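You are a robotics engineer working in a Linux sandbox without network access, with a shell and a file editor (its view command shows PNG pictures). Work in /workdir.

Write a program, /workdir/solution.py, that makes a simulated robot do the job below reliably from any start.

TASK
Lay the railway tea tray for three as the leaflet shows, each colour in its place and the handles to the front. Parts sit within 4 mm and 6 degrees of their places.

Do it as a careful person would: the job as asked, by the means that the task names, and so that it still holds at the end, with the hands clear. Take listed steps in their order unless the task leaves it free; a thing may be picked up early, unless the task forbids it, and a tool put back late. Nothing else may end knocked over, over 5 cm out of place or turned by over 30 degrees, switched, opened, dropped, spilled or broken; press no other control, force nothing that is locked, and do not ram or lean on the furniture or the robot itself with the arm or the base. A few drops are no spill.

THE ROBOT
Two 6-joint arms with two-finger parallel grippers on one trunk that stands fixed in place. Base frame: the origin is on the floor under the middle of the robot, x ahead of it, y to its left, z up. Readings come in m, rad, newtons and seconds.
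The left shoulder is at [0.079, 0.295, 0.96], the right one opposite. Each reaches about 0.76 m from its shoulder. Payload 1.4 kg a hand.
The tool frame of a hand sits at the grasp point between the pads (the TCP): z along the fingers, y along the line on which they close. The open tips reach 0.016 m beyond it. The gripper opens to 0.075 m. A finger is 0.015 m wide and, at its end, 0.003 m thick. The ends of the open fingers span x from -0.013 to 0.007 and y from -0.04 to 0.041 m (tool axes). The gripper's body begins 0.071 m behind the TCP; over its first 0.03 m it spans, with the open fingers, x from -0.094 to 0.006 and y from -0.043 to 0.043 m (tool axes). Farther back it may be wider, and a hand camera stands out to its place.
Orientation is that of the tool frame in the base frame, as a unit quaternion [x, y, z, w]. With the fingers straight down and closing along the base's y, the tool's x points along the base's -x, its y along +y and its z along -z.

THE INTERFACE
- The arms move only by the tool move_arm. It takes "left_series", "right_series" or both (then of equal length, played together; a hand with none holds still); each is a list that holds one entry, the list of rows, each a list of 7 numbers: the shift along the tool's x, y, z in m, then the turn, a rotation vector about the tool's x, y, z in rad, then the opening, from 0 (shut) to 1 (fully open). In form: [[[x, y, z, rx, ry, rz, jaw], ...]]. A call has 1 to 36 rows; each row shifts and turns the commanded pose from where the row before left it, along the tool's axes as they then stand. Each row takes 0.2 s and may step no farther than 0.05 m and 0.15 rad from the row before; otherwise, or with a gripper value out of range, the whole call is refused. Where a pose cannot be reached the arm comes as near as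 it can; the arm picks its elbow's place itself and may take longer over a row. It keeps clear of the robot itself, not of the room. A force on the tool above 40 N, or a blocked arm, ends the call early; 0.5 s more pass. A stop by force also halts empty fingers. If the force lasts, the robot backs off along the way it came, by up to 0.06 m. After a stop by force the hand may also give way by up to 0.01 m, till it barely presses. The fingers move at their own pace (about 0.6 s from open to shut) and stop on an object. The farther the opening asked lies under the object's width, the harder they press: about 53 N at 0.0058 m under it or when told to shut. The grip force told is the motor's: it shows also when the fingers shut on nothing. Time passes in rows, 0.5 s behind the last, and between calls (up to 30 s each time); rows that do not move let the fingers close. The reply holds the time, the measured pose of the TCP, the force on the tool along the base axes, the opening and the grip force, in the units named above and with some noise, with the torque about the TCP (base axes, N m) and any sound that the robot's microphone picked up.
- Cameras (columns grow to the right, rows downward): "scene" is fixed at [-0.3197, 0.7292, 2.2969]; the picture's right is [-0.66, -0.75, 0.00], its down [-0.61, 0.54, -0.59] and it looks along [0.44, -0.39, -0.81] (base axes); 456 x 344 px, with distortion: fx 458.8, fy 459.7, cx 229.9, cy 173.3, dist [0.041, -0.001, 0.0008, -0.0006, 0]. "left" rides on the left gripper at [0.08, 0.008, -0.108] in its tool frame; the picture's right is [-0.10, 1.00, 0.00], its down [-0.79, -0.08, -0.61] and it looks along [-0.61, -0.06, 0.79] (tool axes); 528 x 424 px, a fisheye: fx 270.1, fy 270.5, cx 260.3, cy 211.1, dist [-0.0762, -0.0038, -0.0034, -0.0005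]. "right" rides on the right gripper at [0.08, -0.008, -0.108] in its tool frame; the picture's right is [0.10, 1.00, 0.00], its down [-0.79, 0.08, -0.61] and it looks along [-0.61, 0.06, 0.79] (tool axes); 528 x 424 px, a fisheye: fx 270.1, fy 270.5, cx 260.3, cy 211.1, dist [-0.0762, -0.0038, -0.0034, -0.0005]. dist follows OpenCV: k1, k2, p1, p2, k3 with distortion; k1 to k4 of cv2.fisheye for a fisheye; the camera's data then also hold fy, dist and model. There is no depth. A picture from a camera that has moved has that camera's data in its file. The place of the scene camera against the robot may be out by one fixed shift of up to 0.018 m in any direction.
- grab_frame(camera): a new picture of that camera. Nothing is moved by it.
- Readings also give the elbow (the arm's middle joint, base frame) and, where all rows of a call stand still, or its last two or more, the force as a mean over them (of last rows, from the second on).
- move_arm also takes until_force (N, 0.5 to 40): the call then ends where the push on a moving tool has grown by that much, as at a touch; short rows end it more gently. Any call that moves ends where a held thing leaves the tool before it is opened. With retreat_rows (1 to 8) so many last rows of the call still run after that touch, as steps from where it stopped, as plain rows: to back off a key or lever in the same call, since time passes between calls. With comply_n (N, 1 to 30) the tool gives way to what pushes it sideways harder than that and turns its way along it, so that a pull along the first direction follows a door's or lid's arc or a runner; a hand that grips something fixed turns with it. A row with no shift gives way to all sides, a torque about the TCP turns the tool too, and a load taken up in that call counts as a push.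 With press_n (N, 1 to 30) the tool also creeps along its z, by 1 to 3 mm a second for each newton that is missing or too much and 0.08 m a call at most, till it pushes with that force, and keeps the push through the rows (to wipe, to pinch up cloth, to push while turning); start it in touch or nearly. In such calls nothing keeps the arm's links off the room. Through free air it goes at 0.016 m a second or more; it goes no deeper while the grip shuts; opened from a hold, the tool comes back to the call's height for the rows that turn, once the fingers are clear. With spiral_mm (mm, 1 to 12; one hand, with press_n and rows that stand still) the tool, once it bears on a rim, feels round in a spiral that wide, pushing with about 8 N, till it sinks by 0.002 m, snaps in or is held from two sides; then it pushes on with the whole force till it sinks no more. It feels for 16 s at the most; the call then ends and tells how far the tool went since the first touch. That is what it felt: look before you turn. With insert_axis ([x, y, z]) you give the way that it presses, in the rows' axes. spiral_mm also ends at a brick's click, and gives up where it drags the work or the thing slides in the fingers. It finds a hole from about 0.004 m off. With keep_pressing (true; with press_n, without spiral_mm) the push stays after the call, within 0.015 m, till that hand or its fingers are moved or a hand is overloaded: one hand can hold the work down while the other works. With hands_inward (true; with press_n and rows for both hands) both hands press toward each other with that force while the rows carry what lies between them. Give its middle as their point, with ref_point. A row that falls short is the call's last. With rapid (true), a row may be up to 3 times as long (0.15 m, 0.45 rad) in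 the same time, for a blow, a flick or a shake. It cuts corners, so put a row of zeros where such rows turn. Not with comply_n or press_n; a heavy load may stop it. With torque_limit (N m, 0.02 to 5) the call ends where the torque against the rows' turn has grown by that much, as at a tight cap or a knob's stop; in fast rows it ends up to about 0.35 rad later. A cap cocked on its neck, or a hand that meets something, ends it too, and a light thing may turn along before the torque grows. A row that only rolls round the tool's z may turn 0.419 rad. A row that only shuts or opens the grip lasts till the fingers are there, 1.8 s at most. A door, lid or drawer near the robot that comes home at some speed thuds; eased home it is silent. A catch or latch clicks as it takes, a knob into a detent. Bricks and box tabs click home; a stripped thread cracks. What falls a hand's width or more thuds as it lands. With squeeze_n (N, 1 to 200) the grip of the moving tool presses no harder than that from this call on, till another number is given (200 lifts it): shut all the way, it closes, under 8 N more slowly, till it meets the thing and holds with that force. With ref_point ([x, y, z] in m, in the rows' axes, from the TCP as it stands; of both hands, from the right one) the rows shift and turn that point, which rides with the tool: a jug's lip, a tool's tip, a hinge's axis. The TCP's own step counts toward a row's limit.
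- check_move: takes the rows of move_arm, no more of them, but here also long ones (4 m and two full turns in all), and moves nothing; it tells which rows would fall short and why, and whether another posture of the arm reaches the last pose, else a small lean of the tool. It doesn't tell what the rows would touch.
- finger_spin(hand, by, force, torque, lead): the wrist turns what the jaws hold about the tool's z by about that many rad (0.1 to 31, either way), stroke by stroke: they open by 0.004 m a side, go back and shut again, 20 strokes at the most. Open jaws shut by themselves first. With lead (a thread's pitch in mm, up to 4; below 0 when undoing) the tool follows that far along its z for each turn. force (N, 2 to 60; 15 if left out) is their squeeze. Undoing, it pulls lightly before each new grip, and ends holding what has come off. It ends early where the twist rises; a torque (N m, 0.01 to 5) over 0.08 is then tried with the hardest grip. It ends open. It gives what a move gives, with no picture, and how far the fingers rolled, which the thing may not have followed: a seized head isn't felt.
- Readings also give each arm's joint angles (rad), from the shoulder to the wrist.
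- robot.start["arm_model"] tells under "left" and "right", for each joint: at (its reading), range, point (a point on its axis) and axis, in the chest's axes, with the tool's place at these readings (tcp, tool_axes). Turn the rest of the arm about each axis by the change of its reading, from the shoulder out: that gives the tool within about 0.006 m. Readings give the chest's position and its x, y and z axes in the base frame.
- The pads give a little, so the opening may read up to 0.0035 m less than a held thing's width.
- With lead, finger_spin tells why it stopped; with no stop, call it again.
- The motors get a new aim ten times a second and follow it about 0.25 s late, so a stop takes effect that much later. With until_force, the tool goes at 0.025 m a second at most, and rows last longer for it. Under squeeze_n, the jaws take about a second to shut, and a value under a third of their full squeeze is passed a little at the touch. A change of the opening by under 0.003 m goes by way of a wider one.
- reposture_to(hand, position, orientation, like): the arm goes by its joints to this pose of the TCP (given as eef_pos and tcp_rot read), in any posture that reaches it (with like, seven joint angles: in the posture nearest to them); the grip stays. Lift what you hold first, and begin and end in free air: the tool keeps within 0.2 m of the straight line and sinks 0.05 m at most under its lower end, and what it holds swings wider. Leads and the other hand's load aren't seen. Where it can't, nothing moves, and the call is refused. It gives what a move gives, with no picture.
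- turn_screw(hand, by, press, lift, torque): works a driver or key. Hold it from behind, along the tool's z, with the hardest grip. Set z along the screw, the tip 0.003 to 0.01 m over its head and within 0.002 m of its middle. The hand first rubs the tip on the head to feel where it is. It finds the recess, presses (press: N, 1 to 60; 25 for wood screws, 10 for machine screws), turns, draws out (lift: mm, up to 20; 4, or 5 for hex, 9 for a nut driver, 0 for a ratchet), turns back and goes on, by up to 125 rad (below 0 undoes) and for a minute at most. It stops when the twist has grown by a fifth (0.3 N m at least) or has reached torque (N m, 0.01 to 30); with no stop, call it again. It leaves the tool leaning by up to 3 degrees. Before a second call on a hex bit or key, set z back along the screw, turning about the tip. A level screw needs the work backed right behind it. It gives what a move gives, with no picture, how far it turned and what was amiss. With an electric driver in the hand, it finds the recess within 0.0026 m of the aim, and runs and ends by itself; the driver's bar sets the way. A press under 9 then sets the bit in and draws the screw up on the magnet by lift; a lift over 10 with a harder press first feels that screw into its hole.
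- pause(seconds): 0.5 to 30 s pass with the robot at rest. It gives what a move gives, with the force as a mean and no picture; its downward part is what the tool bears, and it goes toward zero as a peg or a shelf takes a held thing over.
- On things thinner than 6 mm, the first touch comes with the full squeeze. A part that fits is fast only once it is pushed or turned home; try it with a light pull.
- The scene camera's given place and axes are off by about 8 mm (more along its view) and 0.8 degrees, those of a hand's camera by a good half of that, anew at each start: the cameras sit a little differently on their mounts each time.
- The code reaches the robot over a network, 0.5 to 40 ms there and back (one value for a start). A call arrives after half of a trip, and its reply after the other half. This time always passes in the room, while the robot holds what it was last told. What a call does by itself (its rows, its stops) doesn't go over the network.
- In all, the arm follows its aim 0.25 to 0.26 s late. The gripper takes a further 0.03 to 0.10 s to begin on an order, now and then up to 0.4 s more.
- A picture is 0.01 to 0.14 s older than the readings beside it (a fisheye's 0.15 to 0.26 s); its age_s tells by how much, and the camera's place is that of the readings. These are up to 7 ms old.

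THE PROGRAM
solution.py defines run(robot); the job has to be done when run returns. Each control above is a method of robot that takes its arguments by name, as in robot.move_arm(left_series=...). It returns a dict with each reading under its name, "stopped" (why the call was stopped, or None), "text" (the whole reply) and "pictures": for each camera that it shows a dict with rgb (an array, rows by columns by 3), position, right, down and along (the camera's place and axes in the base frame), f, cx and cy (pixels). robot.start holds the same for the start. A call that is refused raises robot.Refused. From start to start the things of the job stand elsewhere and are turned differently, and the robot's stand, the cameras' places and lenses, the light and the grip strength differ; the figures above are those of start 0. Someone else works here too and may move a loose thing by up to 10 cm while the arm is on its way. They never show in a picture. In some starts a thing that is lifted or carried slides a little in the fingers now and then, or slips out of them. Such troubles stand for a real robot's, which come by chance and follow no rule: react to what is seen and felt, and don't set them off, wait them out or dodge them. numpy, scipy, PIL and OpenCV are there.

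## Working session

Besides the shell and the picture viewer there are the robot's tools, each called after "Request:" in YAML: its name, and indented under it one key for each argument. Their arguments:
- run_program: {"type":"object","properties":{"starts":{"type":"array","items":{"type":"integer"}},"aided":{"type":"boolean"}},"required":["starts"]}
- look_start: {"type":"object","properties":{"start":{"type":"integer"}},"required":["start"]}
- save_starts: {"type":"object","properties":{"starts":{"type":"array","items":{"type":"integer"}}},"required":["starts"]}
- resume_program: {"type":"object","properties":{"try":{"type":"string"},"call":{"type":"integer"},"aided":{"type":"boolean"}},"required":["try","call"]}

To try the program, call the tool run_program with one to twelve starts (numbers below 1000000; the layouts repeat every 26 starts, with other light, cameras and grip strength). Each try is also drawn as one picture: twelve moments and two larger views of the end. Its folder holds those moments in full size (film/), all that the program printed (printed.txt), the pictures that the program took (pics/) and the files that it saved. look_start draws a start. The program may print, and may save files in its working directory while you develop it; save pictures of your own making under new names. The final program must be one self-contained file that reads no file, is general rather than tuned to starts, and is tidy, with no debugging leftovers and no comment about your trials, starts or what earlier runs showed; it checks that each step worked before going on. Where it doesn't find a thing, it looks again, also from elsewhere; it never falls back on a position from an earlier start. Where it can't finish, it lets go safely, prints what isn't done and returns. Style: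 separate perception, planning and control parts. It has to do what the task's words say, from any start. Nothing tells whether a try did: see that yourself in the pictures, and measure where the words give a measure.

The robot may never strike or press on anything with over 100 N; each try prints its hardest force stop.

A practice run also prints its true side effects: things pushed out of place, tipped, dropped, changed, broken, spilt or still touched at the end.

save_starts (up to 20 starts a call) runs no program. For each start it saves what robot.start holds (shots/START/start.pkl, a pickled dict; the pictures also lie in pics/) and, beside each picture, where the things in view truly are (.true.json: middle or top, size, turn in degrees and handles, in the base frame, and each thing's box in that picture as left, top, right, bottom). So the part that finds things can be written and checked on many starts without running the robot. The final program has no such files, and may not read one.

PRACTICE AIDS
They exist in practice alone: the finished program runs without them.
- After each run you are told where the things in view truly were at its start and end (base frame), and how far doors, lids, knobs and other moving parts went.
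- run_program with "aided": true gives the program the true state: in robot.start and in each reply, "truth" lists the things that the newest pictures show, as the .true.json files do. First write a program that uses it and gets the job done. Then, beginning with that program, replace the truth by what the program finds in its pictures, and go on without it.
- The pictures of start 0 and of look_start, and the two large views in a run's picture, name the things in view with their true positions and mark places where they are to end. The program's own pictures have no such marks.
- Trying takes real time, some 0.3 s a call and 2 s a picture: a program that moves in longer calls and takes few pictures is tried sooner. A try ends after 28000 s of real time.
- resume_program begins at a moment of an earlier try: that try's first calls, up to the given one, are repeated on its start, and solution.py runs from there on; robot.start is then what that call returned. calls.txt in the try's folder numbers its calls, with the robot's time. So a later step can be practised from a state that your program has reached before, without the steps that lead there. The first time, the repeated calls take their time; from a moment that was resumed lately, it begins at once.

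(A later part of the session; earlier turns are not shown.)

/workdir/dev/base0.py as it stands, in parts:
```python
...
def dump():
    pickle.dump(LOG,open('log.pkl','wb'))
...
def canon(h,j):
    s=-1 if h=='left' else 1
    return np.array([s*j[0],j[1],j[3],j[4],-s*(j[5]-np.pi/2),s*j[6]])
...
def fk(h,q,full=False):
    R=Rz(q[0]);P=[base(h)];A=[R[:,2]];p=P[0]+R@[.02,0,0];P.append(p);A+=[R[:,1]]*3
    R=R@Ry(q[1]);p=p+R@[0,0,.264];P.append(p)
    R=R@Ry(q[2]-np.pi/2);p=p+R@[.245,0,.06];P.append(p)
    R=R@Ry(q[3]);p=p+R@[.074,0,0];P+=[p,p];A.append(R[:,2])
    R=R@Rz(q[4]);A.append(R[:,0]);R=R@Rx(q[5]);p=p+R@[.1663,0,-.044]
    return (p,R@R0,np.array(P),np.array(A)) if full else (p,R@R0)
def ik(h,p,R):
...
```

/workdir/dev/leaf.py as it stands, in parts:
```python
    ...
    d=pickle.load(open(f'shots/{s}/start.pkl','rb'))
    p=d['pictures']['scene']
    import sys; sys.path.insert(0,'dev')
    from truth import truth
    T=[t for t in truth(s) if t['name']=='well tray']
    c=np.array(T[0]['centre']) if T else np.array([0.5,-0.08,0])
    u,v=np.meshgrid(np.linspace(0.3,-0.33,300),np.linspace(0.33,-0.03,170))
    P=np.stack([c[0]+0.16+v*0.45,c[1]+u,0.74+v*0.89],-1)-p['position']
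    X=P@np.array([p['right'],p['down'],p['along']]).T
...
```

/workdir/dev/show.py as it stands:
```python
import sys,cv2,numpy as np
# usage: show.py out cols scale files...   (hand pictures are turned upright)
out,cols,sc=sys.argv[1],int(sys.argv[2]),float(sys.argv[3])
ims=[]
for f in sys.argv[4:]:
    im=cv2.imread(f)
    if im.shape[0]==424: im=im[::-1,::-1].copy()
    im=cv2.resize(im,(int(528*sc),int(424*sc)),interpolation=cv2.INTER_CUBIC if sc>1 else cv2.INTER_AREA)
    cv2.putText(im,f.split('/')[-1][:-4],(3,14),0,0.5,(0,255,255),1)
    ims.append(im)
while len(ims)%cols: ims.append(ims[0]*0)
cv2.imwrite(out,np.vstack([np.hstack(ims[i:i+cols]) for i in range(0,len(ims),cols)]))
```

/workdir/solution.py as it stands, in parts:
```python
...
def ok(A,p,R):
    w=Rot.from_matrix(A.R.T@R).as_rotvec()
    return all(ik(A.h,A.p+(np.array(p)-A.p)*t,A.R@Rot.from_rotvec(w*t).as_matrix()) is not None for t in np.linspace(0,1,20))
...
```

```bash
cd /workdir; F=$(ls runs/005_start1/pics/*left.png | sed -n '2,4p'; ls runs/005_start7/pics/*right.png | sed -n '2,4p'; ls runs/005_start15/pics/*left.png | sed -n '5,7p'); python3 dev/show.py view/a.png 3 1 $F
```

```text
(no output)
```

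View /workdir/view/a.png

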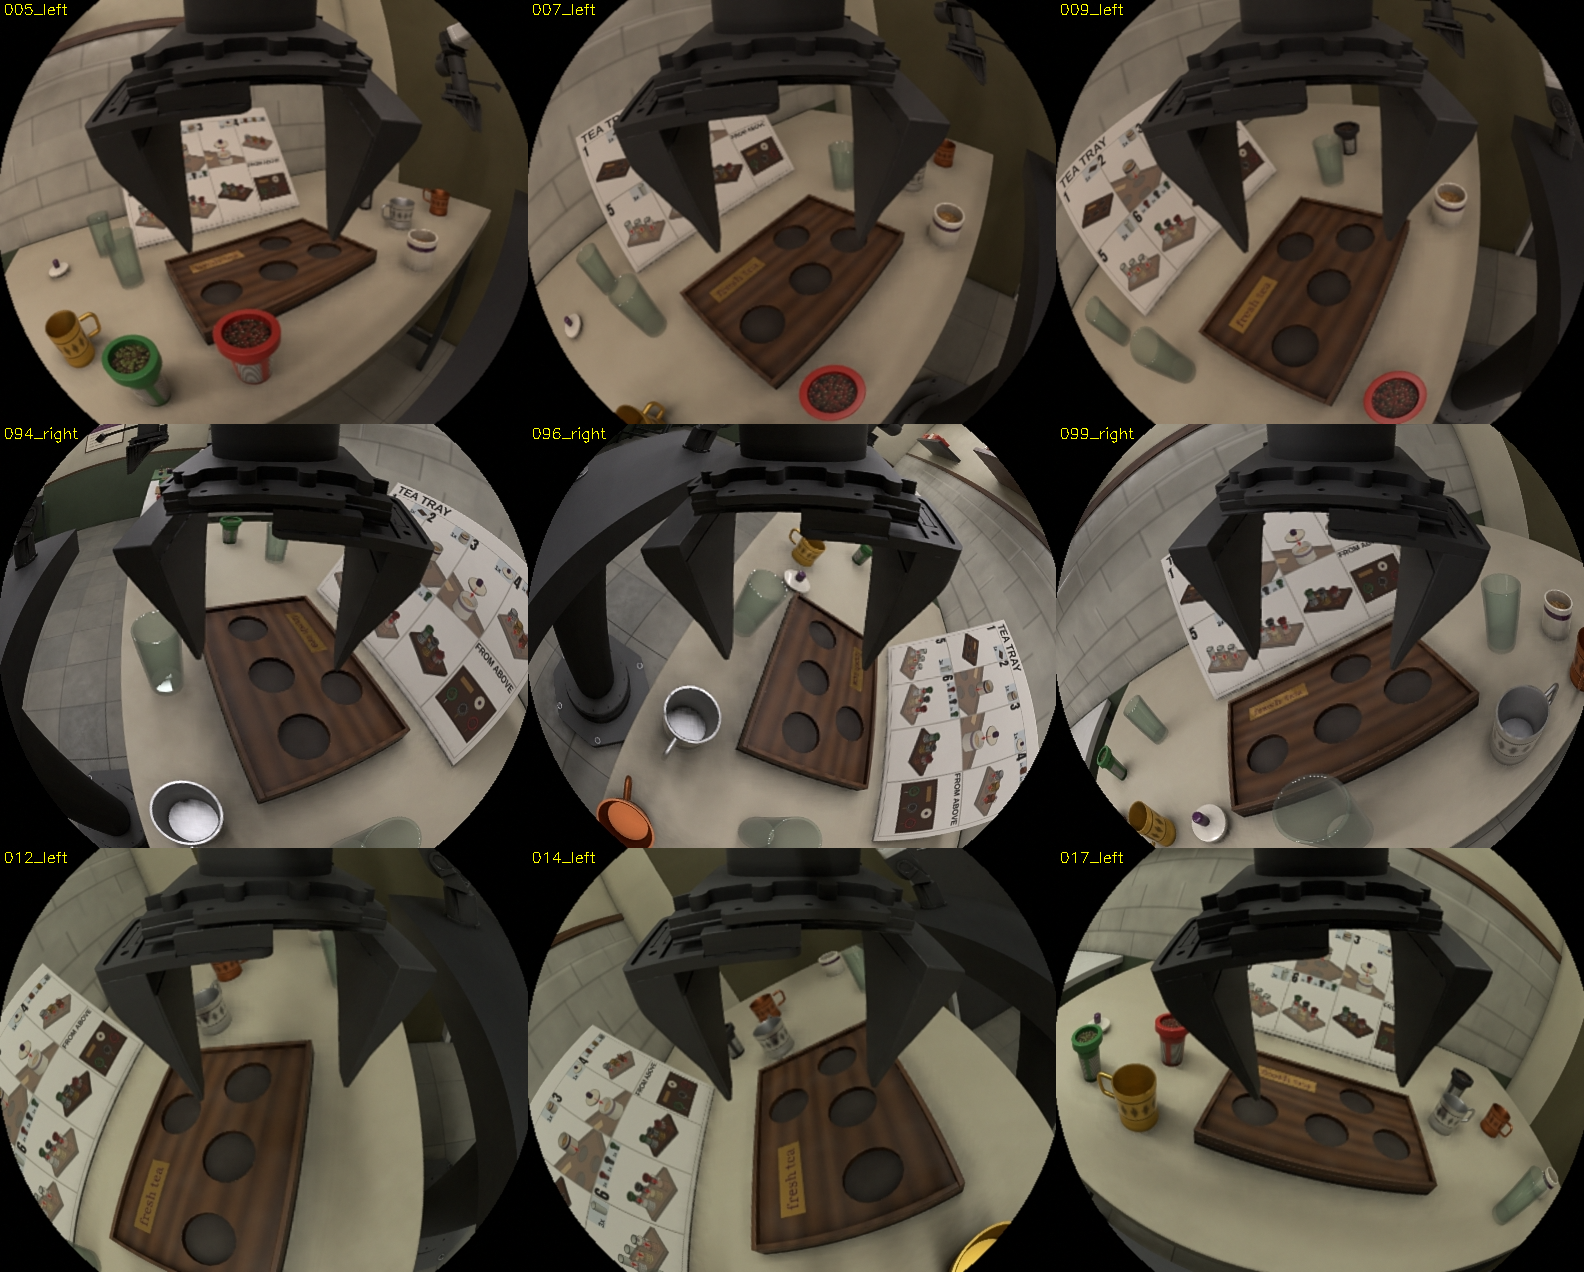

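```bash
cd /workdir; cat > dev/v0.py <<'E'
from base0 import *
from scipy.ndimage import map_coordinates
class Cam:
    def __init__(s,p):
        s.R=np.array([p['right'],p['down'],p['along']]).T; s.R=Rot.from_matrix(s.R).as_matrix(); s.t=np.array(p['position'],float)
        s.f=np.array([p['f'],p['fy']]);s.c=np.array([p['cx'],p['cy']]);s.k=p['dist'];s.rgb=p['rgb'];s.fish=p['model']=='fisheye'
    def px(s,X):
        if s.fish:
            r=np.hypot(X[...,0],X[...,1])+1e-12;th=np.arctan2(r,X[...,2]);t2=th*th;k=s.k
            return X[...,:2]*(th*(1+t2*(k[0]+t2*(k[1]+t2*(k[2]+t2*k[3]))))/r)[...,None]*s.f+s.c
        x=X[...,:2]/X[...,2:];r2=(x*x).sum(-1,keepdims=True);k=s.k
        xy=x[...,:1]*x[...,1:]
        return (x*(1+k[0]*r2+k[1]*r2*r2)+2*xy*[k[2],k[3]]+(r2+2*x*x)*[k[3],k[2]])*s.f+s.c
    def proj(s,P): return s.px((np.asarray(P)-s.t)@s.R)
    def moved(s,d):
        import copy
        c=copy.copy(s);c.t=s.t+d[:3];c.R=Rot.from_rotvec(d[3:]).as_matrix()@s.R;return c
    def ray(s,uv):
        x=(np.asarray(uv,float)-s.c)/s.f;rd=np.linalg.norm(x,axis=-1)+1e-12;th=rd.copy();k=s.k
        for _ in range(12): t2=th*th;th=rd/(1+t2*(k[0]+t2*(k[1]+t2*(k[2]+t2*k[3]))));th=np.clip(th,0,1.5)
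        return np.concatenate([x*(np.sin(th)/rd)[...,None],np.cos(th)[...,None]],-1)@s.R.T
def samp(im,uv): 
    sh=uv.shape[:-1];u=uv.reshape(-1,2).astype('f4');n=len(u);w=1000;pad=(-n)%w
    u=np.vstack([u,np.zeros((pad,2),'f4')]).reshape(-1,w,2)
    o=cv2.remap(im,u,None,cv2.INTER_LINEAR);o=o.reshape((-1,)+o.shape[2:])[:n]
    return o.reshape(sh+o.shape[1:])
def box_sil(c,eye,n=30):
    h=np.array([.098,.145,.013]);P=[];T=[];N=[]
    for a in range(3):
        b,d=(a+1)%3,(a+2)%3
        for sb in(-1,1):
            for sd in(-1,1):
                m=c.copy();m[b]+=sb*h[b];m[d]+=sd*h[d]
                if ((eye-m)[b]*sb>0)!=((eye-m)[d]*sd>0):
                    for u in np.linspace(-1,1,n if a<2 else 3)*(h[a]-.005):
                        e=np.eye(3);P.append(m+u*e[a]);T.append(e[a]);N.append(sb*e[b]+sd*e[d])
    return np.array(P),np.array(T),np.array(N)
def normals(cam,P,T,N):
    u=cam.proj(P);t=cam.proj(P+T*1e-4)-u;n=t[:,::-1]*[1,-1];n/=np.linalg.norm(n,axis=1,keepdims=True)+1e-12
    n*=np.sign(((cam.proj(P+N*1e-4)-u)*n).sum(1))[:,None]
    return u,n
def edges(feat,valid,u,n,w):
    s=np.arange(-w-1,w+1.01,.5);pts=u[:,None]+n[:,None]*s[None,:,None]
    v=samp(feat,pts);ok=samp(valid,pts)>.99
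    g=(v[:,4:]-v[:,:-4])*(ok[:,4:]&ok[:,:-4]);s=s[2:-2]
    i=np.clip(g.argmax(1),1,len(s)-2);k=np.arange(len(u));a,b,c=g[k,i-1],g[k,i],g[k,i+1]
    o=np.clip(.5*(a-c)/np.minimum(a-2*b+c,-1e-6),-1,1)
    return s[i]+o*.5,b*(samp(valid,u)>.99)
E
cat > dev/cal1.py <<'E'
from v0 import *
import sys
out={}
for s in(1,7,15):
    L=pickle.load(open(f'../runs/005_start{s}/log.pkl','rb'))
    c=np.array([t for r in L for t in r['truth'] if t['name']=='well tray'][0]['centre'])
    for h in('left','right'):
        G=[r for r in L if h in r['pictures']]
        mx=np.percentile([r['pictures'][h]['rgb'][...,0].astype('f4')-r['pictures'][h]['rgb'][...,2] for r in G],90,axis=0)
        mx=cv2.GaussianBlur(mx,(0,0),1)
        valid=cv2.erode((mx>9).astype('u1'),np.ones((9,9))).astype('f4')
        res=[]
        for r in G:
            cam0=cam=Cam(r['pictures'][h]);feat=cv2.GaussianBlur(cam.rgb[...,1].astype('f4'),(0,0),.7)
            for w in(30,20,12,6,3,2,2):
                P,T,N=box_sil(c,cam.t);u,n=normals(cam,P,T,N)
                d,g=edges(np.minimum(feat,80) if w>3 else feat,valid,u,n,w)
                J=np.stack([((cam.moved(e*1e-5).proj(P)-u)*n).sum(1)/1e-5 for e in np.eye(6)],1)
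                x=np.zeros(6)
                for it in range(10):
                    e=d-J@x;W=(g>12)/(1+(e/(w/6))**2)**2/(w/3)**2 if it else (g>12)*1./w**2
                    x=np.linalg.solve(J.T@(J*W[:,None])+np.diag([1/.02**2]*3+[1/.08**2]*3),J.T@(W*d))
                cam=cam.moved(x)
            good=(g>12)&(abs(e)<1)
            dr=np.degrees(Rot.from_matrix(cam.R@cam0.R.T).as_rotvec())
            res.append(dict(cam=cam,cam0=cam0,move=r['move'],n=good.sum(),rms=e[good].std(),valid=valid,tray=c))
            if len(res)<7:print(s,h,good.sum(),(g>12).sum(),'%.2f'%e[good].std(),np.round((cam.t-cam0.t)*1e3,1),np.round(dr,2))
        out[s,h]=res
pickle.dump(out,open('cal1.pkl','wb'))
ims=[]
for z in(.752,.755,.758,.761):
    y,x=np.meshgrid(np.arange(.16,-.16,-.0005),np.arange(.11,-.11,-.0005));S=[]
    for r in out[7,'left']+out[7,'right']:
        if r['n']<70: continue
        uv=r['cam'].proj(np.stack([x+r['tray'][0],y+r['tray'][1],x*0+z],-1))
        im=samp(r['cam'].rgb,uv).astype('f2');im[samp(r['valid'],uv)<1]=np.nan;S.append(im)
    ims.append(np.clip(np.nanmedian(np.array(S[::2],'f4'),0)*2.2,0,255).astype('u1')[...,::-1])
cv2.imwrite('../view/a.png',np.vstack([np.hstack(ims[:2]),np.hstack(ims[2:])]))
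E
cd dev; python3 cal1.py
```

```text
1 left 110 114 0.27 [-8.1 -3.5 -2. ] [ 0.92 -0.3   1.83]
1 left 120 120 0.16 [-6.6 -2.8  0.5] [0.91 0.01 1.39]
1 left 120 120 0.14 [-5.3 -0.   0.8] [0.95 0.26 1.66]
1 left 105 105 0.18 [-5.  -0.9 -0.6] [ 1.27 -0.4   1.41]
1 left 114 114 0.15 [-5.4  1.6 -3.7] [0.32 1.16 1.27]
1 left 109 109 0.25 [ 0.3 -3.1 -4.2] [ 1.67 -0.52  2.04]
1 right 112 112 0.23 [-10.8  -9.1   3.8] [-0.02  0.6  -1.46]
1 right 101 101 0.24 [-9.1 -8.4  7.9] [-0.2   1.01 -1.56]
1 right 113 113 0.17 [-2.9 -8.5  9.7] [-0.19  1.2  -2.07]
1 right 106 106 0.24 [-10.3  -4.3   7.5] [-0.46  0.4  -2.02]
1 right 99 101 0.30 [-15.1  -6.2  10.9] [-0.47 -0.57 -1.96]
1 right 110 111 0.27 [-1.8 -7.3  8.4] [-0.17  0.9  -1.86]
7 left 115 123 0.27 [-2.6  1.1 -3.2] [-3.71 -0.24 -0.54]
7 left 121 121 0.19 [-10.5  -3.4  -9. ] [-2.9  -1.74  0.69]
7 left 122 123 0.14 [ -8.3  -0.6 -10.2] [-2.99 -1.26  1.1 ]
7 left 97 97 0.20 [-10.3  -2.3 -12.9] [-2.95 -0.88  1.07]
7 left 114 114 0.15 [-5.7 -0.6 -6.3] [-2.84 -1.02  0.07]
7 left 106 107 0.28 [-10.2  -6.   -5.1] [-2.4  -2.26  0.79]
7 right 105 105 0.20 [ 6.4 -9.8  6.4] [-2.62  2.29  1.43]
7 right 111 113 0.16 [ 7.3 -7.5  5.9] [-3.59  2.19  0.94]
7 right 112 112 0.27 [-4.8 -3.6 -5.2] [-3.48  1.04  1.28]
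7 right 109 113 0.30 [-2.7 -8.2  1.1] [-3.04  1.49  1.35]
7 right 116 118 0.23 [-0.5 -5.6  4.9] [-2.17  1.8   1.58]
7 right 108 109 0.18 [  5.6 -10.3   3.6] [-3.07  2.12  1.24]
15 left 116 119 0.17 [ 3.   6.1 -0.7] [ 3.36 -2.34 -0.6 ]
15 left 115 117 0.14 [4.6 1.1 0. ] [ 2.91 -1.9  -1.65]
15 left 116 116 0.20 [ 8.7 -0.6  2.9] [ 2.83 -1.27 -1.51]
15 left 93 93 0.17 [ 7.9 -1.7  1.9] [ 3.11 -2.16 -1.66]
15 left 107 110 0.29 [-3.8 -3.8  9.5] [ 3.74 -1.97 -0.62]
15 left 112 112 0.27 [ -0.    3.9 -12.2] [ 3.95 -2.64 -0.45]
15 right 114 114 0.15 [-5.7  6.8  3.4] [ 2.22 -2.96 -0.06]
15 right 101 111 0.33 [-12.6   5.1  13.3] [ 1.31 -1.64  0.  ]
15 right 108 110 0.27 [-11.5   9.6   7. ] [ 1.75 -3.15 -0.19]
15 right 113 113 0.23 [-11.6   6.3   5.4] [ 1.97 -3.55  0.02]
15 right 105 105 0.14 [-8.   7.   3.1] [ 2.4  -2.73 -0.14]
15 right 109 109 0.23 [-11.5  10.5   5.1] [ 2.03 -3.19 -0.15]
```

View /workdir/view/a.png

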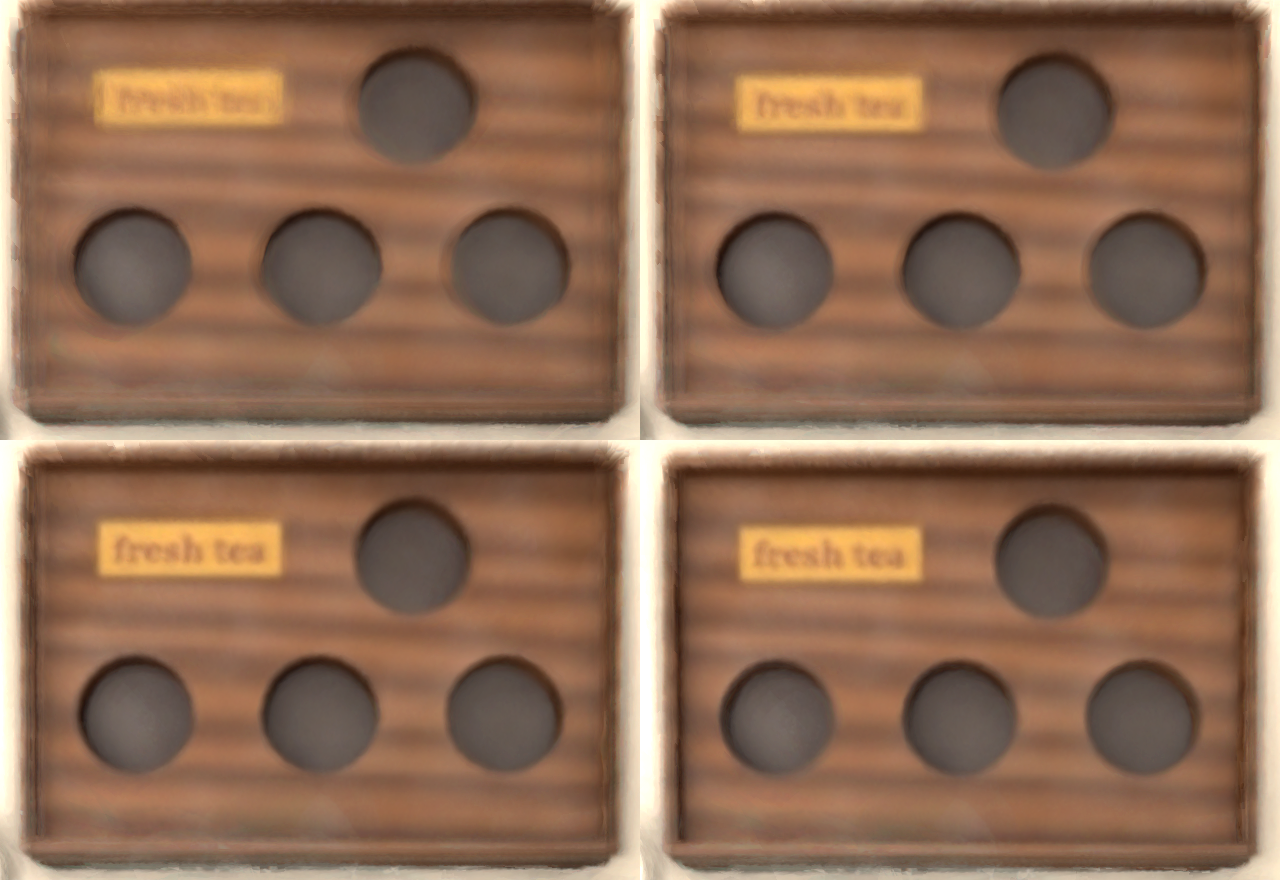

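```bash
cd /workdir/dev; cat > cal2.py <<'E'
from v0 import *
out=pickle.load(open('cal1.pkl','rb'))
def tau(h,q):
    p,R,P,A=fk(h,q,True)
    M=[(1,(P[1]+P[2])/2,1.3),(2,(P[2]+P[3])/2,1.0),(3,P[4],.45),(4,P[4]+R[:,2]*.03,.35),(5,P[4]+R[:,2]*.08+R[:,0]*.01,.6)]
    return np.array([sum(A[j]@np.cross(c-P[j],[0,0,-9.81*m]) for k,c,m in M if k>=j) for j in range(6)])
for (s,h),res in out.items():
    Q=np.array([canon(h,r['move'][h+'_joint angles']) for r in res])
    rows={};Y=[];keep=[]
    for i,r in enumerate(res):
        q=Q[i];p,R,P,A=fk(h,q,True);c0,c=r['cam0'],r['cam'];ref=r['tray']
        w=Rot.from_matrix(c.R@c0.R.T);d=c.t+w.apply(ref-c0.t)-ref
        Y.append(np.r_[d,w.as_rotvec()]);keep.append(r['n']>80 and i>0)
        J=np.vstack([np.cross(A,ref-P).T,A.T])
        Jm=np.block([[R,np.cross(R.T,ref-c0.t).T],[0*R,R]])
        Jb=np.block([[np.eye(3),np.cross(np.eye(3),ref-P[0]).T],[0*R,np.eye(3)]])
        pp,Rp=fk(h,Q[i-1]);qq=ik(h,p+(pp-p)*.15,R@Rot.from_rotvec(Rot.from_matrix(R.T@Rp).as_rotvec()*.15).as_matrix())
        dq=q-(qq if qq is not None else Q[i-1])
        t=tau(h,q)
        Jl=np.vstack([np.array([P[2]-P[1],P[3]-P[2],P[4]-P[3]]).T,np.zeros((3,3))])
        for k,v in dict(mount=Jm,off=J,sag=(J*t)[:,1:],dirn=J*np.sign(dq),gsign=(J*np.tanh(t/.03))[:,3:],base=Jb,scale=J*q,link=Jl).items(): rows.setdefault(k,[]).append(v)
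    keep=np.array(keep);Y=np.array(Y)[keep];W=np.array([1e3]*3+[57.3*3]*3)
    print(s,h)
    for ks in(['mount','off'],['mount','off','sag'],['mount','off','sag','dirn'],['mount','off','sag','dirn','gsign'],['mount','off','sag','dirn','gsign','scale','base','link']):
        X=np.concatenate([np.array(rows[k])[keep] for k in ks],2);Xw=(X*W[:,None]).reshape(-1,X.shape[2])
        x=np.linalg.solve(Xw.T@Xw+np.eye(X.shape[2])/.03**2*.5,Xw.T@(Y*W).ravel());e=Y-X@x
        print('  ',ks[-1],np.round(e.std(0)*np.array([1e3]*3+[57.3]*3),2))
        if ks[-1]=='gsign':
            print('      mount',np.round(x[:3]*1e3,1),np.round(x[3:6]*57.3,2),'off',np.round(x[6:12]*57.3,2),'\n      sag',np.round(x[12:17]*57.3,2),'dir',np.round(x[17:23]*57.3,2),'gs',np.round(x[23:]*57.3,2))
E
python3 cal2.py
```

```text
1 left
   off [1.35 1.46 1.29 0.23 0.24 0.19]
   sag [1.21 1.41 1.12 0.22 0.22 0.18]
   dirn [1.08 1.1  1.12 0.23 0.23 0.1 ]
   gsign [1.07 1.05 1.11 0.23 0.23 0.09]
      mount [ 1.3 -4.8 -2.2] [ 0.14 -1.05 -0.73] off [-0.02  1.33 -1.26  0.94  1.51 -0.49] 
      sag [-0.06  0.21 -0.45 -2.17 -0.01] dir [-0.15 -0.05 -0.01  0.03 -0.03 -0.1 ] gs [0.07 0.12 0.12]
   link [0.95 0.96 0.92 0.2  0.2  0.09]
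1 right
   off [1.31 1.18 1.69 0.28 0.43 0.21]
   sag [1.3  1.16 1.63 0.3  0.42 0.19]
   dirn [1.05 0.96 1.62 0.3  0.42 0.16]
   gsign [1.04 0.93 1.63 0.29 0.41 0.16]
      mount [  6.7  -3.2 -15.7] [-0.21 -0.62  0.86] off [-0.42  1.35 -0.63  0.37  0.18  0.56] 
      sag [-0.05  0.1  -0.56 -1.15  0.04] dir [-0.14 -0.05 -0.03 -0.01 -0.03  0.01] gs [0.39 0.09 0.35]
   link [1.09 0.89 1.07 0.26 0.37 0.12]
7 left
   off [1.38 1.72 2.51 0.49 0.26 0.31]
   sag [1.37 1.49 1.14 0.43 0.27 0.22]
   dirn [1.36 1.35 1.14 0.45 0.28 0.19]
   gsign [1.32 1.34 1.14 0.45 0.27 0.17]
      mount [ 4.6 -3.1  1.4] [ 0.07 -0.81 -0.63] off [-0.25 -3.3   4.19 -3.52 -1.   -0.73] 
      sag [ 0.16 -0.15 -0.39 -0.4  -0.04] dir [-0.07  0.02  0.01  0.02 -0.06 -0.03] gs [0.11 0.14 0.27]
   link [0.77 0.89 0.84 0.25 0.2  0.15]
7 right
   off [1.66 1.96 2.51 0.43 0.56 0.2 ]
   sag [1.46 1.77 1.99 0.45 0.57 0.19]
   dirn [1.34 1.51 1.99 0.41 0.57 0.18]
   gsign [1.31 1.52 1.99 0.41 0.57 0.19]
      mount [ 2.8 -4.2 -6.7] [-0.38 -0.01 -1.29] off [-0.33  3.05 -2.86  1.5  -0.95 -0.84] 
      sag [-0.12  0.2  -0.32 -2.2   0.08] dir [-0.16 -0.04 -0.   -0.01 -0.05 -0.04] gs [1.5  0.05 0.2 ]
   link [1.27 1.33 1.66 0.33 0.45 0.17]
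15 left
   off [1.52 1.52 1.42 0.42 0.32 0.21]
   sag [1.19 1.19 1.38 0.4  0.32 0.2 ]
   dirn [1.06 0.94 1.33 0.4  0.31 0.15]
   gsign [1.02 0.92 1.35 0.4  0.31 0.15]
      mount [-2.2  3.9 -1.8] [-0.12 -0.66  0.71] off [-0.71  1.45 -1.35  0.51  2.95  1.12] 
      sag [-0.06  0.24 -0.32 -2.84 -0.08] dir [-0.16  0.01 -0.   -0.03 -0.06 -0.08] gs [-0.04  0.09  0.17]
   link [0.88 0.67 1.08 0.31 0.24 0.13]
15 right
   off [1.62 1.74 2.99 0.5  0.46 0.22]
   sag [1.62 1.42 1.97 0.47 0.47 0.18]
   dirn [1.52 1.4  2.   0.46 0.46 0.16]
   gsign [1.53 1.3  2.02 0.47 0.46 0.15]
      mount [ 1.9  9.9 -9.4] [-0.16 -1.06  0.51] off [ 0.63 -3.19  3.   -3.23  0.26 -0.04] 
      sag [ 0.19 -0.1   0.43  0.98 -0.05] dir [-0.08 -0.07 -0.    0.04 -0.04  0.08] gs [-0.1   0.05  0.34]
   link [1.15 0.84 1.21 0.3  0.43 0.15]
```

```bash
cd /workdir/dev; cat > ba.py <<'E'
from v0 import *
import scipy.sparse as sp, scipy.sparse.linalg as spl, copy
out=pickle.load(open('cal1.pkl','rb'))
print(cv2.__version__)
sift=cv2.SIFT_create(contrastThreshold=.012)
for s in(1,7,15):
    V=out[s,'left']+out[s,'right'];K=[];D=[];Ry_=[]
    for r in V:
        g=cv2.cvtColor(r['cam'].rgb,cv2.COLOR_RGB2GRAY);k,d=sift.detectAndCompute(g,r['valid'].astype('u1'))
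        m=[i for i,a in enumerate(k) if a.size<7];K.append(np.array([k[i].pt for i in m])-.25);d=d[m];D.append(np.sqrt(d/d.sum(1,keepdims=True)));Ry_.append(r['cam'].ray(K[-1]))
    off=np.cumsum([0]+[len(k) for k in K]);E=[]
    for i in range(len(V)):
        for j in range(i):
            b=V[i]['cam'].t-V[j]['cam'].t;n=np.cross(b,Ry_[i]);n/=np.linalg.norm(n,axis=1,keepdims=True)
            S=D[i]@D[j].T*(abs(n@Ry_[j].T)<.03);a=S.argmax(1);bb=S.argmax(0);top=np.sort(S,1)[:,-2:]
            for m in np.nonzero((bb[a]==np.arange(len(a)))&(top[:,1]>.95)&((1-top[:,1])<.5*(1-top[:,0])))[0]: E.append((off[i]+m,off[j]+a[m]))
    E=np.array(E);n,lab=sp.csgraph.connected_components(sp.coo_matrix((np.ones(len(E)),E.T),shape=(off[-1],)*2),directed=False)
    img=np.searchsorted(off,np.arange(off[-1]),'right')-1;UV=np.vstack(K);RA=np.vstack(Ry_);C=np.array([r['cam'].t for r in V])
    X=[];O=[]
    for l in np.nonzero(np.bincount(lab)>=3)[0]:
        m=np.nonzero(lab==l)[0]
        if len(set(img[m]))<len(m)*.8: continue
        M=np.eye(3)-RA[m][:,:,None]*RA[m][:,None]
        if np.linalg.eigvalsh(M.mean(0))[0]<.002: continue
        x=np.linalg.solve(M.sum(0),np.einsum('nij,nj->i',M,C[img[m]]));d=x-C[img[m]];d/=np.linalg.norm(d,axis=1,keepdims=True)
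        if np.linalg.norm(d-RA[m],axis=1).max()>.04: continue
        O+=[(img[a],len(X),a) for a in m];X.append(x)
    X=np.array(X);O=np.array(O);cams=[copy.copy(r['cam']) for r in V];nc=len(V)
    intr=np.zeros((2,5))
    def withk(c,c0,k):
        c=copy.copy(c);c.f=c0.f*(1+k[:2]);c.c=c0.c+k[2:4]*270;c.k=c0.k+[k[4],0,0,0];return c
    for it in range(14):
        Js=[];rs=[];sc=max(.35,4*.6**it)
        for i,c in enumerate(cams):
            o=O[O[:,0]==i];hh=i//36;c=cams[i]=withk(c,V[i]['cam'],intr[hh])
            P=X[o[:,1]];u=c.proj(P);e=UV[o[:,2]]-u;w=1/(1+(e**2).sum(1)/sc**2/4)[:,None]
            cols=[(c.moved(d*1e-6).proj(P),i*6+k+0*o[:,1]) for k,d in enumerate(np.eye(6))]+[(withk(c,V[i]['cam'],intr[hh]+d*1e-6).proj(P),nc*6+hh*5+k+0*o[:,1]) for k,d in enumerate(np.eye(5))]+[(c.proj(P+d*1e-6),nc*6+10+o[:,1]*3+k) for k,d in enumerate(np.eye(3))]
            Js.append(sp.coo_matrix((np.concatenate([((a-u)*1e6*w).ravel() for a,_ in cols]),(np.tile(np.arange(2*len(o)),len(cols)),np.concatenate([np.repeat(b,2) for _,b in cols]))),shape=(2*len(o),nc*6+10+X.size)));rs.append((e*w).ravel())
        J=sp.vstack(Js).tocsr();r=np.concatenate(rs)
        pw=np.r_[np.tile([.3/.005]*3+[.3/.02]*3,nc),[1]*10,np.full(X.size,.01)]**2
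        pr=np.r_[np.concatenate([np.r_[v['cam'].t-c.t,Rot.from_matrix(v['cam'].R@c.R.T).as_rotvec()] for v,c in zip(V,cams)]),np.zeros(10+X.size)]
        pw[:nc*6]*=np.repeat([v['n']>80 for v in V],6)+1e-3
        H=(J.T@J+sp.diags(pw)).tocsr();g=J.T@r+pw*pr;m=nc*6+10
        Hp=H[m:,m:].tobsr((3,3));Hi=sp.bsr_matrix((np.linalg.inv(Hp.data),Hp.indices,Hp.indptr)).tocsr();B=H[:m,m:]
        x=np.linalg.solve((H[:m,:m]-B@Hi@B.T).toarray(),g[:m]-B@(Hi@g[m:]));X+=(Hi@(g[m:]-B.T@x)).reshape(-1,3)
        cams=[c.moved(x[i*6:i*6+6]) for i,c in enumerate(cams)];intr+=x[nc*6:].reshape(2,5)
    print(s,len(X),len(O),np.median(abs(r)),'\n',intr*[100,100,270,270,1])
    d=np.array([np.r_[(v['cam'].t-c.t)*1e3,57.3*Rot.from_matrix(v['cam'].R@c.R.T).as_rotvec()] for v,c in zip(V,cams) if v['n']>80]);print(d.std(0))
    for i,(v,c) in enumerate(zip(V,cams)): v['cam']=c;v['n']=2*(O[:,0]==i).sum()
pickle.dump(out,open('cal1b.pkl','wb'))
E
time python3 ba.py; sed -i 's/cal1.pkl/cal1b.pkl/' cal2.py; python3 cal2.py
```

```text
4.12.0
1 1834 15386 0.10744307422257512 
 [[ 0.0289 -0.0433  0.8     0.3941 -0.0002]
 [ 0.1116  0.0631  0.7503  0.1678 -0.0008]]
[2.7364 1.6143 1.9019 0.2534 0.4048 0.1129]
7 1858 16487 0.11007961881413564 
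 [[ 0.2153  0.1478  0.4966  0.3245 -0.0011]
 [ 0.2318  0.1936  0.4223  0.1186 -0.0014]]
[3.0554 2.7806 2.2782 0.3614 0.4853 0.2068]
15 1610 14467 0.10824767722645323 
 [[ 0.2174  0.161   0.4986  0.2957 -0.001 ]
 [ 0.2205  0.2173  0.5127  0.2435 -0.0013]]
[2.7266 1.9204 2.4936 0.3402 0.4228 0.1465]
1 left
   off [1.04 0.88 0.93 0.09 0.1  0.16]
   sag [0.7  0.89 0.65 0.14 0.1  0.16]
   dirn [0.54 0.41 0.6  0.15 0.1  0.07]
   gsign [0.42 0.38 0.62 0.15 0.09 0.07]
      mount [-0.1 -4.1  2.1] [ 0.   -0.77 -0.64] off [ 0.12  0.1  -0.9   1.1   1.39 -0.54] 
      sag [ 0.    0.15  0.24  0.21 -0.02] dir [-0.14 -0.05 -0.01 -0.01 -0.03 -0.08] gs [ 0.13  0.04 -0.05]
   link [0.17 0.27 0.2  0.04 0.03 0.03]
1 right
   off [0.86 0.95 0.93 0.11 0.09 0.19]
   sag [0.87 0.96 0.87 0.1  0.1  0.18]
   dirn [0.77 0.66 0.81 0.11 0.11 0.14]
   gsign [0.77 0.64 0.81 0.11 0.11 0.14]
      mount [  5.   -2.4 -11.5] [-0.06 -0.18  0.45] off [-0.56 -0.47 -0.18  0.28  0.25  0.62] 
      sag [ 0.03  0.17 -0.05  0.19 -0.12] dir [-0.12 -0.03  0.01 -0.   -0.03 -0.04] gs [0.28 0.07 0.12]
   link [0.43 0.48 0.23 0.04 0.04 0.08]
7 left
   off [1.3  1.41 2.57 0.46 0.26 0.27]
   sag [1.01 1.04 0.76 0.33 0.29 0.19]
   dirn [0.99 0.89 0.75 0.35 0.29 0.15]
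   gsign [0.96 0.91 0.76 0.36 0.29 0.15]
      mount [ 1.8 -2.8  7.9] [-0.02 -0.31 -0.64] off [-0.13 -5.47  4.84 -3.53 -1.18 -0.63] 
      sag [ 0.24 -0.13  0.31  2.13 -0.06] dir [-0.07  0.01  0.02  0.   -0.05 -0.03] gs [0.05 0.07 0.07]
   link [0.25 0.3  0.21 0.04 0.05 0.05]
7 right
   off [1.14 1.67 1.55 0.2  0.23 0.17]
   sag [0.79 1.52 0.82 0.23 0.18 0.17]
   dirn [0.62 1.09 0.65 0.2  0.18 0.15]
   gsign [0.58 1.09 0.65 0.2  0.18 0.15]
      mount [ 3.2 -3.  -4.3] [-0.23  0.14 -1.28] off [-0.44  2.32 -3.17  1.53 -0.88 -1.12] 
      sag [-0.09  0.28 -0.08 -1.28 -0.02] dir [-0.16 -0.05 -0.01 -0.04 -0.   -0.06] gs [1.54 0.09 0.08]
   link [0.45 0.58 0.26 0.05 0.05 0.07]
15 left
   off [1.1  1.29 0.83 0.15 0.15 0.17]
   sag [0.76 1.03 0.63 0.13 0.19 0.16]
   dirn [0.66 0.69 0.57 0.15 0.17 0.1 ]
   gsign [0.6  0.67 0.58 0.14 0.16 0.1 ]
      mount [-3.   4.1  2.7] [-0.25 -0.51  0.76] off [-0.65  0.36 -0.53  0.77  2.84  1.08] 
      sag [-0.02  0.07  0.16 -1.51 -0.04] dir [-0.15 -0.03 -0.02 -0.05 -0.05 -0.07] gs [ 0.12  0.08 -0.  ]
   link [0.4  0.41 0.41 0.04 0.04 0.05]
15 right
   off [1.29 1.48 2.95 0.37 0.22 0.24]
   sag [1.25 1.03 0.95 0.38 0.26 0.19]
   dirn [1.23 0.96 0.92 0.38 0.26 0.17]
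   gsign [1.21 0.85 0.93 0.4  0.27 0.15]
      mount [ 0.7 10.9 -7.6] [ 0.01 -0.79  0.28] off [ 0.56 -4.43  2.79 -3.52  0.27 -0.12] 
      sag [ 0.26  0.07  0.73  1.7  -0.18] dir [-0.05 -0.07  0.    0.03 -0.01  0.08] gs [-0.11  0.01  0.21]
   link [0.41 0.27 0.4  0.04 0.07 0.05]
real	0m34.307s
user	0m54.784s
sys	0m1.939s
```

```bash
cd /workdir/dev; cat > cal3.py <<'E'
exec(open('cal2.py').read().split('for (s,h),res')[0])
DATA={}
for (s,h),res in out.items():
    Q=np.array([canon(h,r['move'][h+'_joint angles']) for r in res])
    rows={};Y=[];keep=[]
    for i,r in enumerate(res):
        q=Q[i];p,R,P,A=fk(h,q,True);c0,c=r['cam0'],r['cam'];ref=c0.t
        w=Rot.from_matrix(c.R@c0.R.T);d=c.t+w.apply(ref-c0.t)-ref
        Y.append(np.r_[d,w.as_rotvec()]);keep.append(r['n']>80 and i>0)
        J=np.vstack([np.cross(A,ref-P).T,A.T])
        Jm=np.block([[R,np.cross(R.T,ref-c0.t).T],[0*R,R]])
        Jb=np.block([[np.eye(3),np.cross(np.eye(3),ref-P[0]).T],[0*R,np.eye(3)]])
        pp,Rp=fk(h,Q[i-1]);qq=ik(h,p+(pp-p)*.15,R@Rot.from_rotvec(Rot.from_matrix(R.T@Rp).as_rotvec()*.15).as_matrix())
        dq=q-(qq if qq is not None else Q[i-1])
        t=tau(h,q)
        Jl=np.vstack([np.array([P[2]-P[1],P[3]-P[2],P[4]-P[3]]).T,np.zeros((3,3))])
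        for k,v in dict(mount=Jm,off=J,sag=(J*t)[:,1:],dirn=J*np.tanh(dq/.004),gsign=(J*np.tanh(t/.03))[:,4:],baset=Jb[:,:3],baser=Jb[:,3:5],scale=J*(q-Q.mean(0)),quad=J*(q-Q.mean(0))**2,link=Jl,gauge=np.r_[ref-r['tray'],0,0,0][:,None]).items(): rows.setdefault(k,[]).append(v)
    keep=np.array(keep);DATA[s,h]=({k:np.array(v)[keep] for k,v in rows.items()},np.array(Y)[keep],Q)
W=np.array([1e3]*3+[57.3*6]*3)
def fit(ks,pr=False):
    o=[]
    for key,(rows,Y,Q) in DATA.items():
        X=np.concatenate([rows[k] for k in ks],2);Xw=(X*W[:,None]).reshape(-1,X.shape[2])
        x=np.linalg.solve(Xw.T@Xw+np.eye(X.shape[2])/.03**2*.1,Xw.T@(Y*W).ravel());e=Y-X@x;o.append(e)
        if pr:
            print(key,np.round(Q.mean(0),2));i=0
            for k in ks: n=rows[k].shape[2];print('    ',k,np.round(x[i:i+n]*1e3,1));i+=n
    return np.round(np.vstack(o).std(0)*np.array([1e3]*3+[57.3]*3),3)
ALL=list(rows)
print(fit(ALL))
for k in ALL: print('without',k,fit([a for a in ALL if a!=k]))
print(fit(['mount','off','sag','dirn','gsign','baset','baser','scale','gauge'],True))
E
python3 cal3.py
```

```text
[0.296 0.312 0.324 0.034 0.042 0.05 ]
without mount [1.646 1.644 0.981 0.119 0.154 0.127]
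without off [0.55  0.853 1.055 0.122 0.146 0.169]
without sag [0.3   0.319 0.35  0.038 0.045 0.05 ]
without dirn [0.472 0.514 0.367 0.053 0.05  0.111]
without gsign [0.297 0.313 0.325 0.035 0.043 0.05 ]
without baset [0.514 0.582 0.461 0.074 0.072 0.064]
without baser [0.464 0.529 0.667 0.077 0.06  0.119]
without scale [0.304 0.322 0.338 0.035 0.045 0.055]
without quad [0.306 0.319 0.327 0.036 0.043 0.05 ]
without link [0.291 0.317 0.333 0.035 0.043 0.05 ]
without gauge [0.296 0.312 0.325 0.034 0.042 0.05 ]
(1, 'left') [-0.58  0.21  1.74  0.86  0.03  0.04]
     mount [ -1.8  -4.2  -0.5   1.2 -12.5 -12.1]
     off [ -3.6  -6.    5.6  30.1  20.  -16.1]
     sag [ 1.8 -1.2  8.7  1.1 -2.7]
     dirn [-3.  -0.7 -0.3 -0.2 -1.2 -1.1]
     gsign [-0.  -0.2]
     baset [ 5.4  0.  -9.7]
     baser [ -2.5 -19.3]
     scale [  0.6  -7.3  -0.    2.1 -11.3   0.4]
     gauge [10.3]
(1, 'right') [0.7  0.38 1.54 0.86 0.01 0.  ]
     mount [  3.8  -1.8 -10.3  -3.6  -1.8  15.6]
     off [-1.6  1.1  6.7 14.2 11.9 15.3]
     sag [ 1.7 -1.2  8.2 11.4  7.5]
     dirn [-2.8 -0.7  0.1  0.3 -1.3 -1. ]
     gsign [0.5 2. ]
     baset [ 2.4 -3.6 -3.9]
     baser [  0.3 -23.8]
     scale [ 4.8  0.4  6.9  6.2 -1.8  0.9]
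     gauge [6.5]
(7, 'left') [-0.6   0.43  1.49  0.87  0.02  0.11]
     mount [ -1.5  -1.1   4.7   6.1  -1.8 -14.5]
     off [  5.2   3.2  -6.4 -46.2 -29.9  -5.2]
     sag [ 1.5  0.6 10.4  8.4  6.9]
     dirn [-2.6 -0.4 -0.3 -0.6 -1.6 -0.8]
     gsign [ 0.3 -1.3]
     baset [-14.6   5.2  -6. ]
     baser [ -1.8 -26.7]
     scale [-0.6 -2.1  3.3  6.   0.2 -0.7]
     gauge [3.7]
(7, 'right') [0.57 0.38 1.53 0.85 0.02 0.08]
     mount [  4.4  -2.3  -5.2  -5.4   2.9 -14.3]
     off [  2.3  14.2 -10.8  56.9  -8.3 -14.4]
     sag [0.6 0.7 7.2 2.5 4.7]
     dirn [-2.7 -0.8  0.4  0.2 -0.8 -1. ]
     gsign [1.2 3.7]
     baset [ 9.6 -0.1 -4.4]
     baser [  1.2 -25.7]
     scale [ 3.9 12.9 11.7  8.8 -4.6  1.8]
     gauge [-5.2]
(15, 'left') [-0.73  0.16  1.8   0.86  0.03  0.03]
     mount [-3.8  5.9  0.8 -1.3 -6.1 18.9]
     off [ -8.5 -19.6  25.6  12.6  42.2  12. ]
     sag [ 4.6 -2.6  9.  18.8 -7.5]
     dirn [-2.9 -0.4 -0.3 -0.5 -1.  -1. ]
     gsign [ 0.6 -0.4]
     baset [ 3.2 -4.4 -5.4]
     baser [ -6. -25.]
     scale [ -1.5 -26.8   1.3   4.2   3.5  -0.4]
     gauge [6.]
(15, 'right') [ 0.68  0.23  1.72  0.91 -0.    0.05]
     mount [-1.3  8.  -3.8 -5.4 -9.9 -0.5]
     off [ -2.7  -6.8 -11.2 -53.8  12.5  -3.9]
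     sag [ 3.5  2.3  5.4 23.5  9.9]
     dirn [-2.5 -0.4  0.1 -0.1 -1.  -1.2]
     gsign [0.1 2.4]
     baset [-15.2  -4.6   2.5]
     baser [  2.  -23.9]
     scale [ 6.6 -7.7 13.2 11.   4.1  2.4]
     gauge [-1.8]
[0.302 0.323 0.338 0.037 0.043 0.05 ]
```

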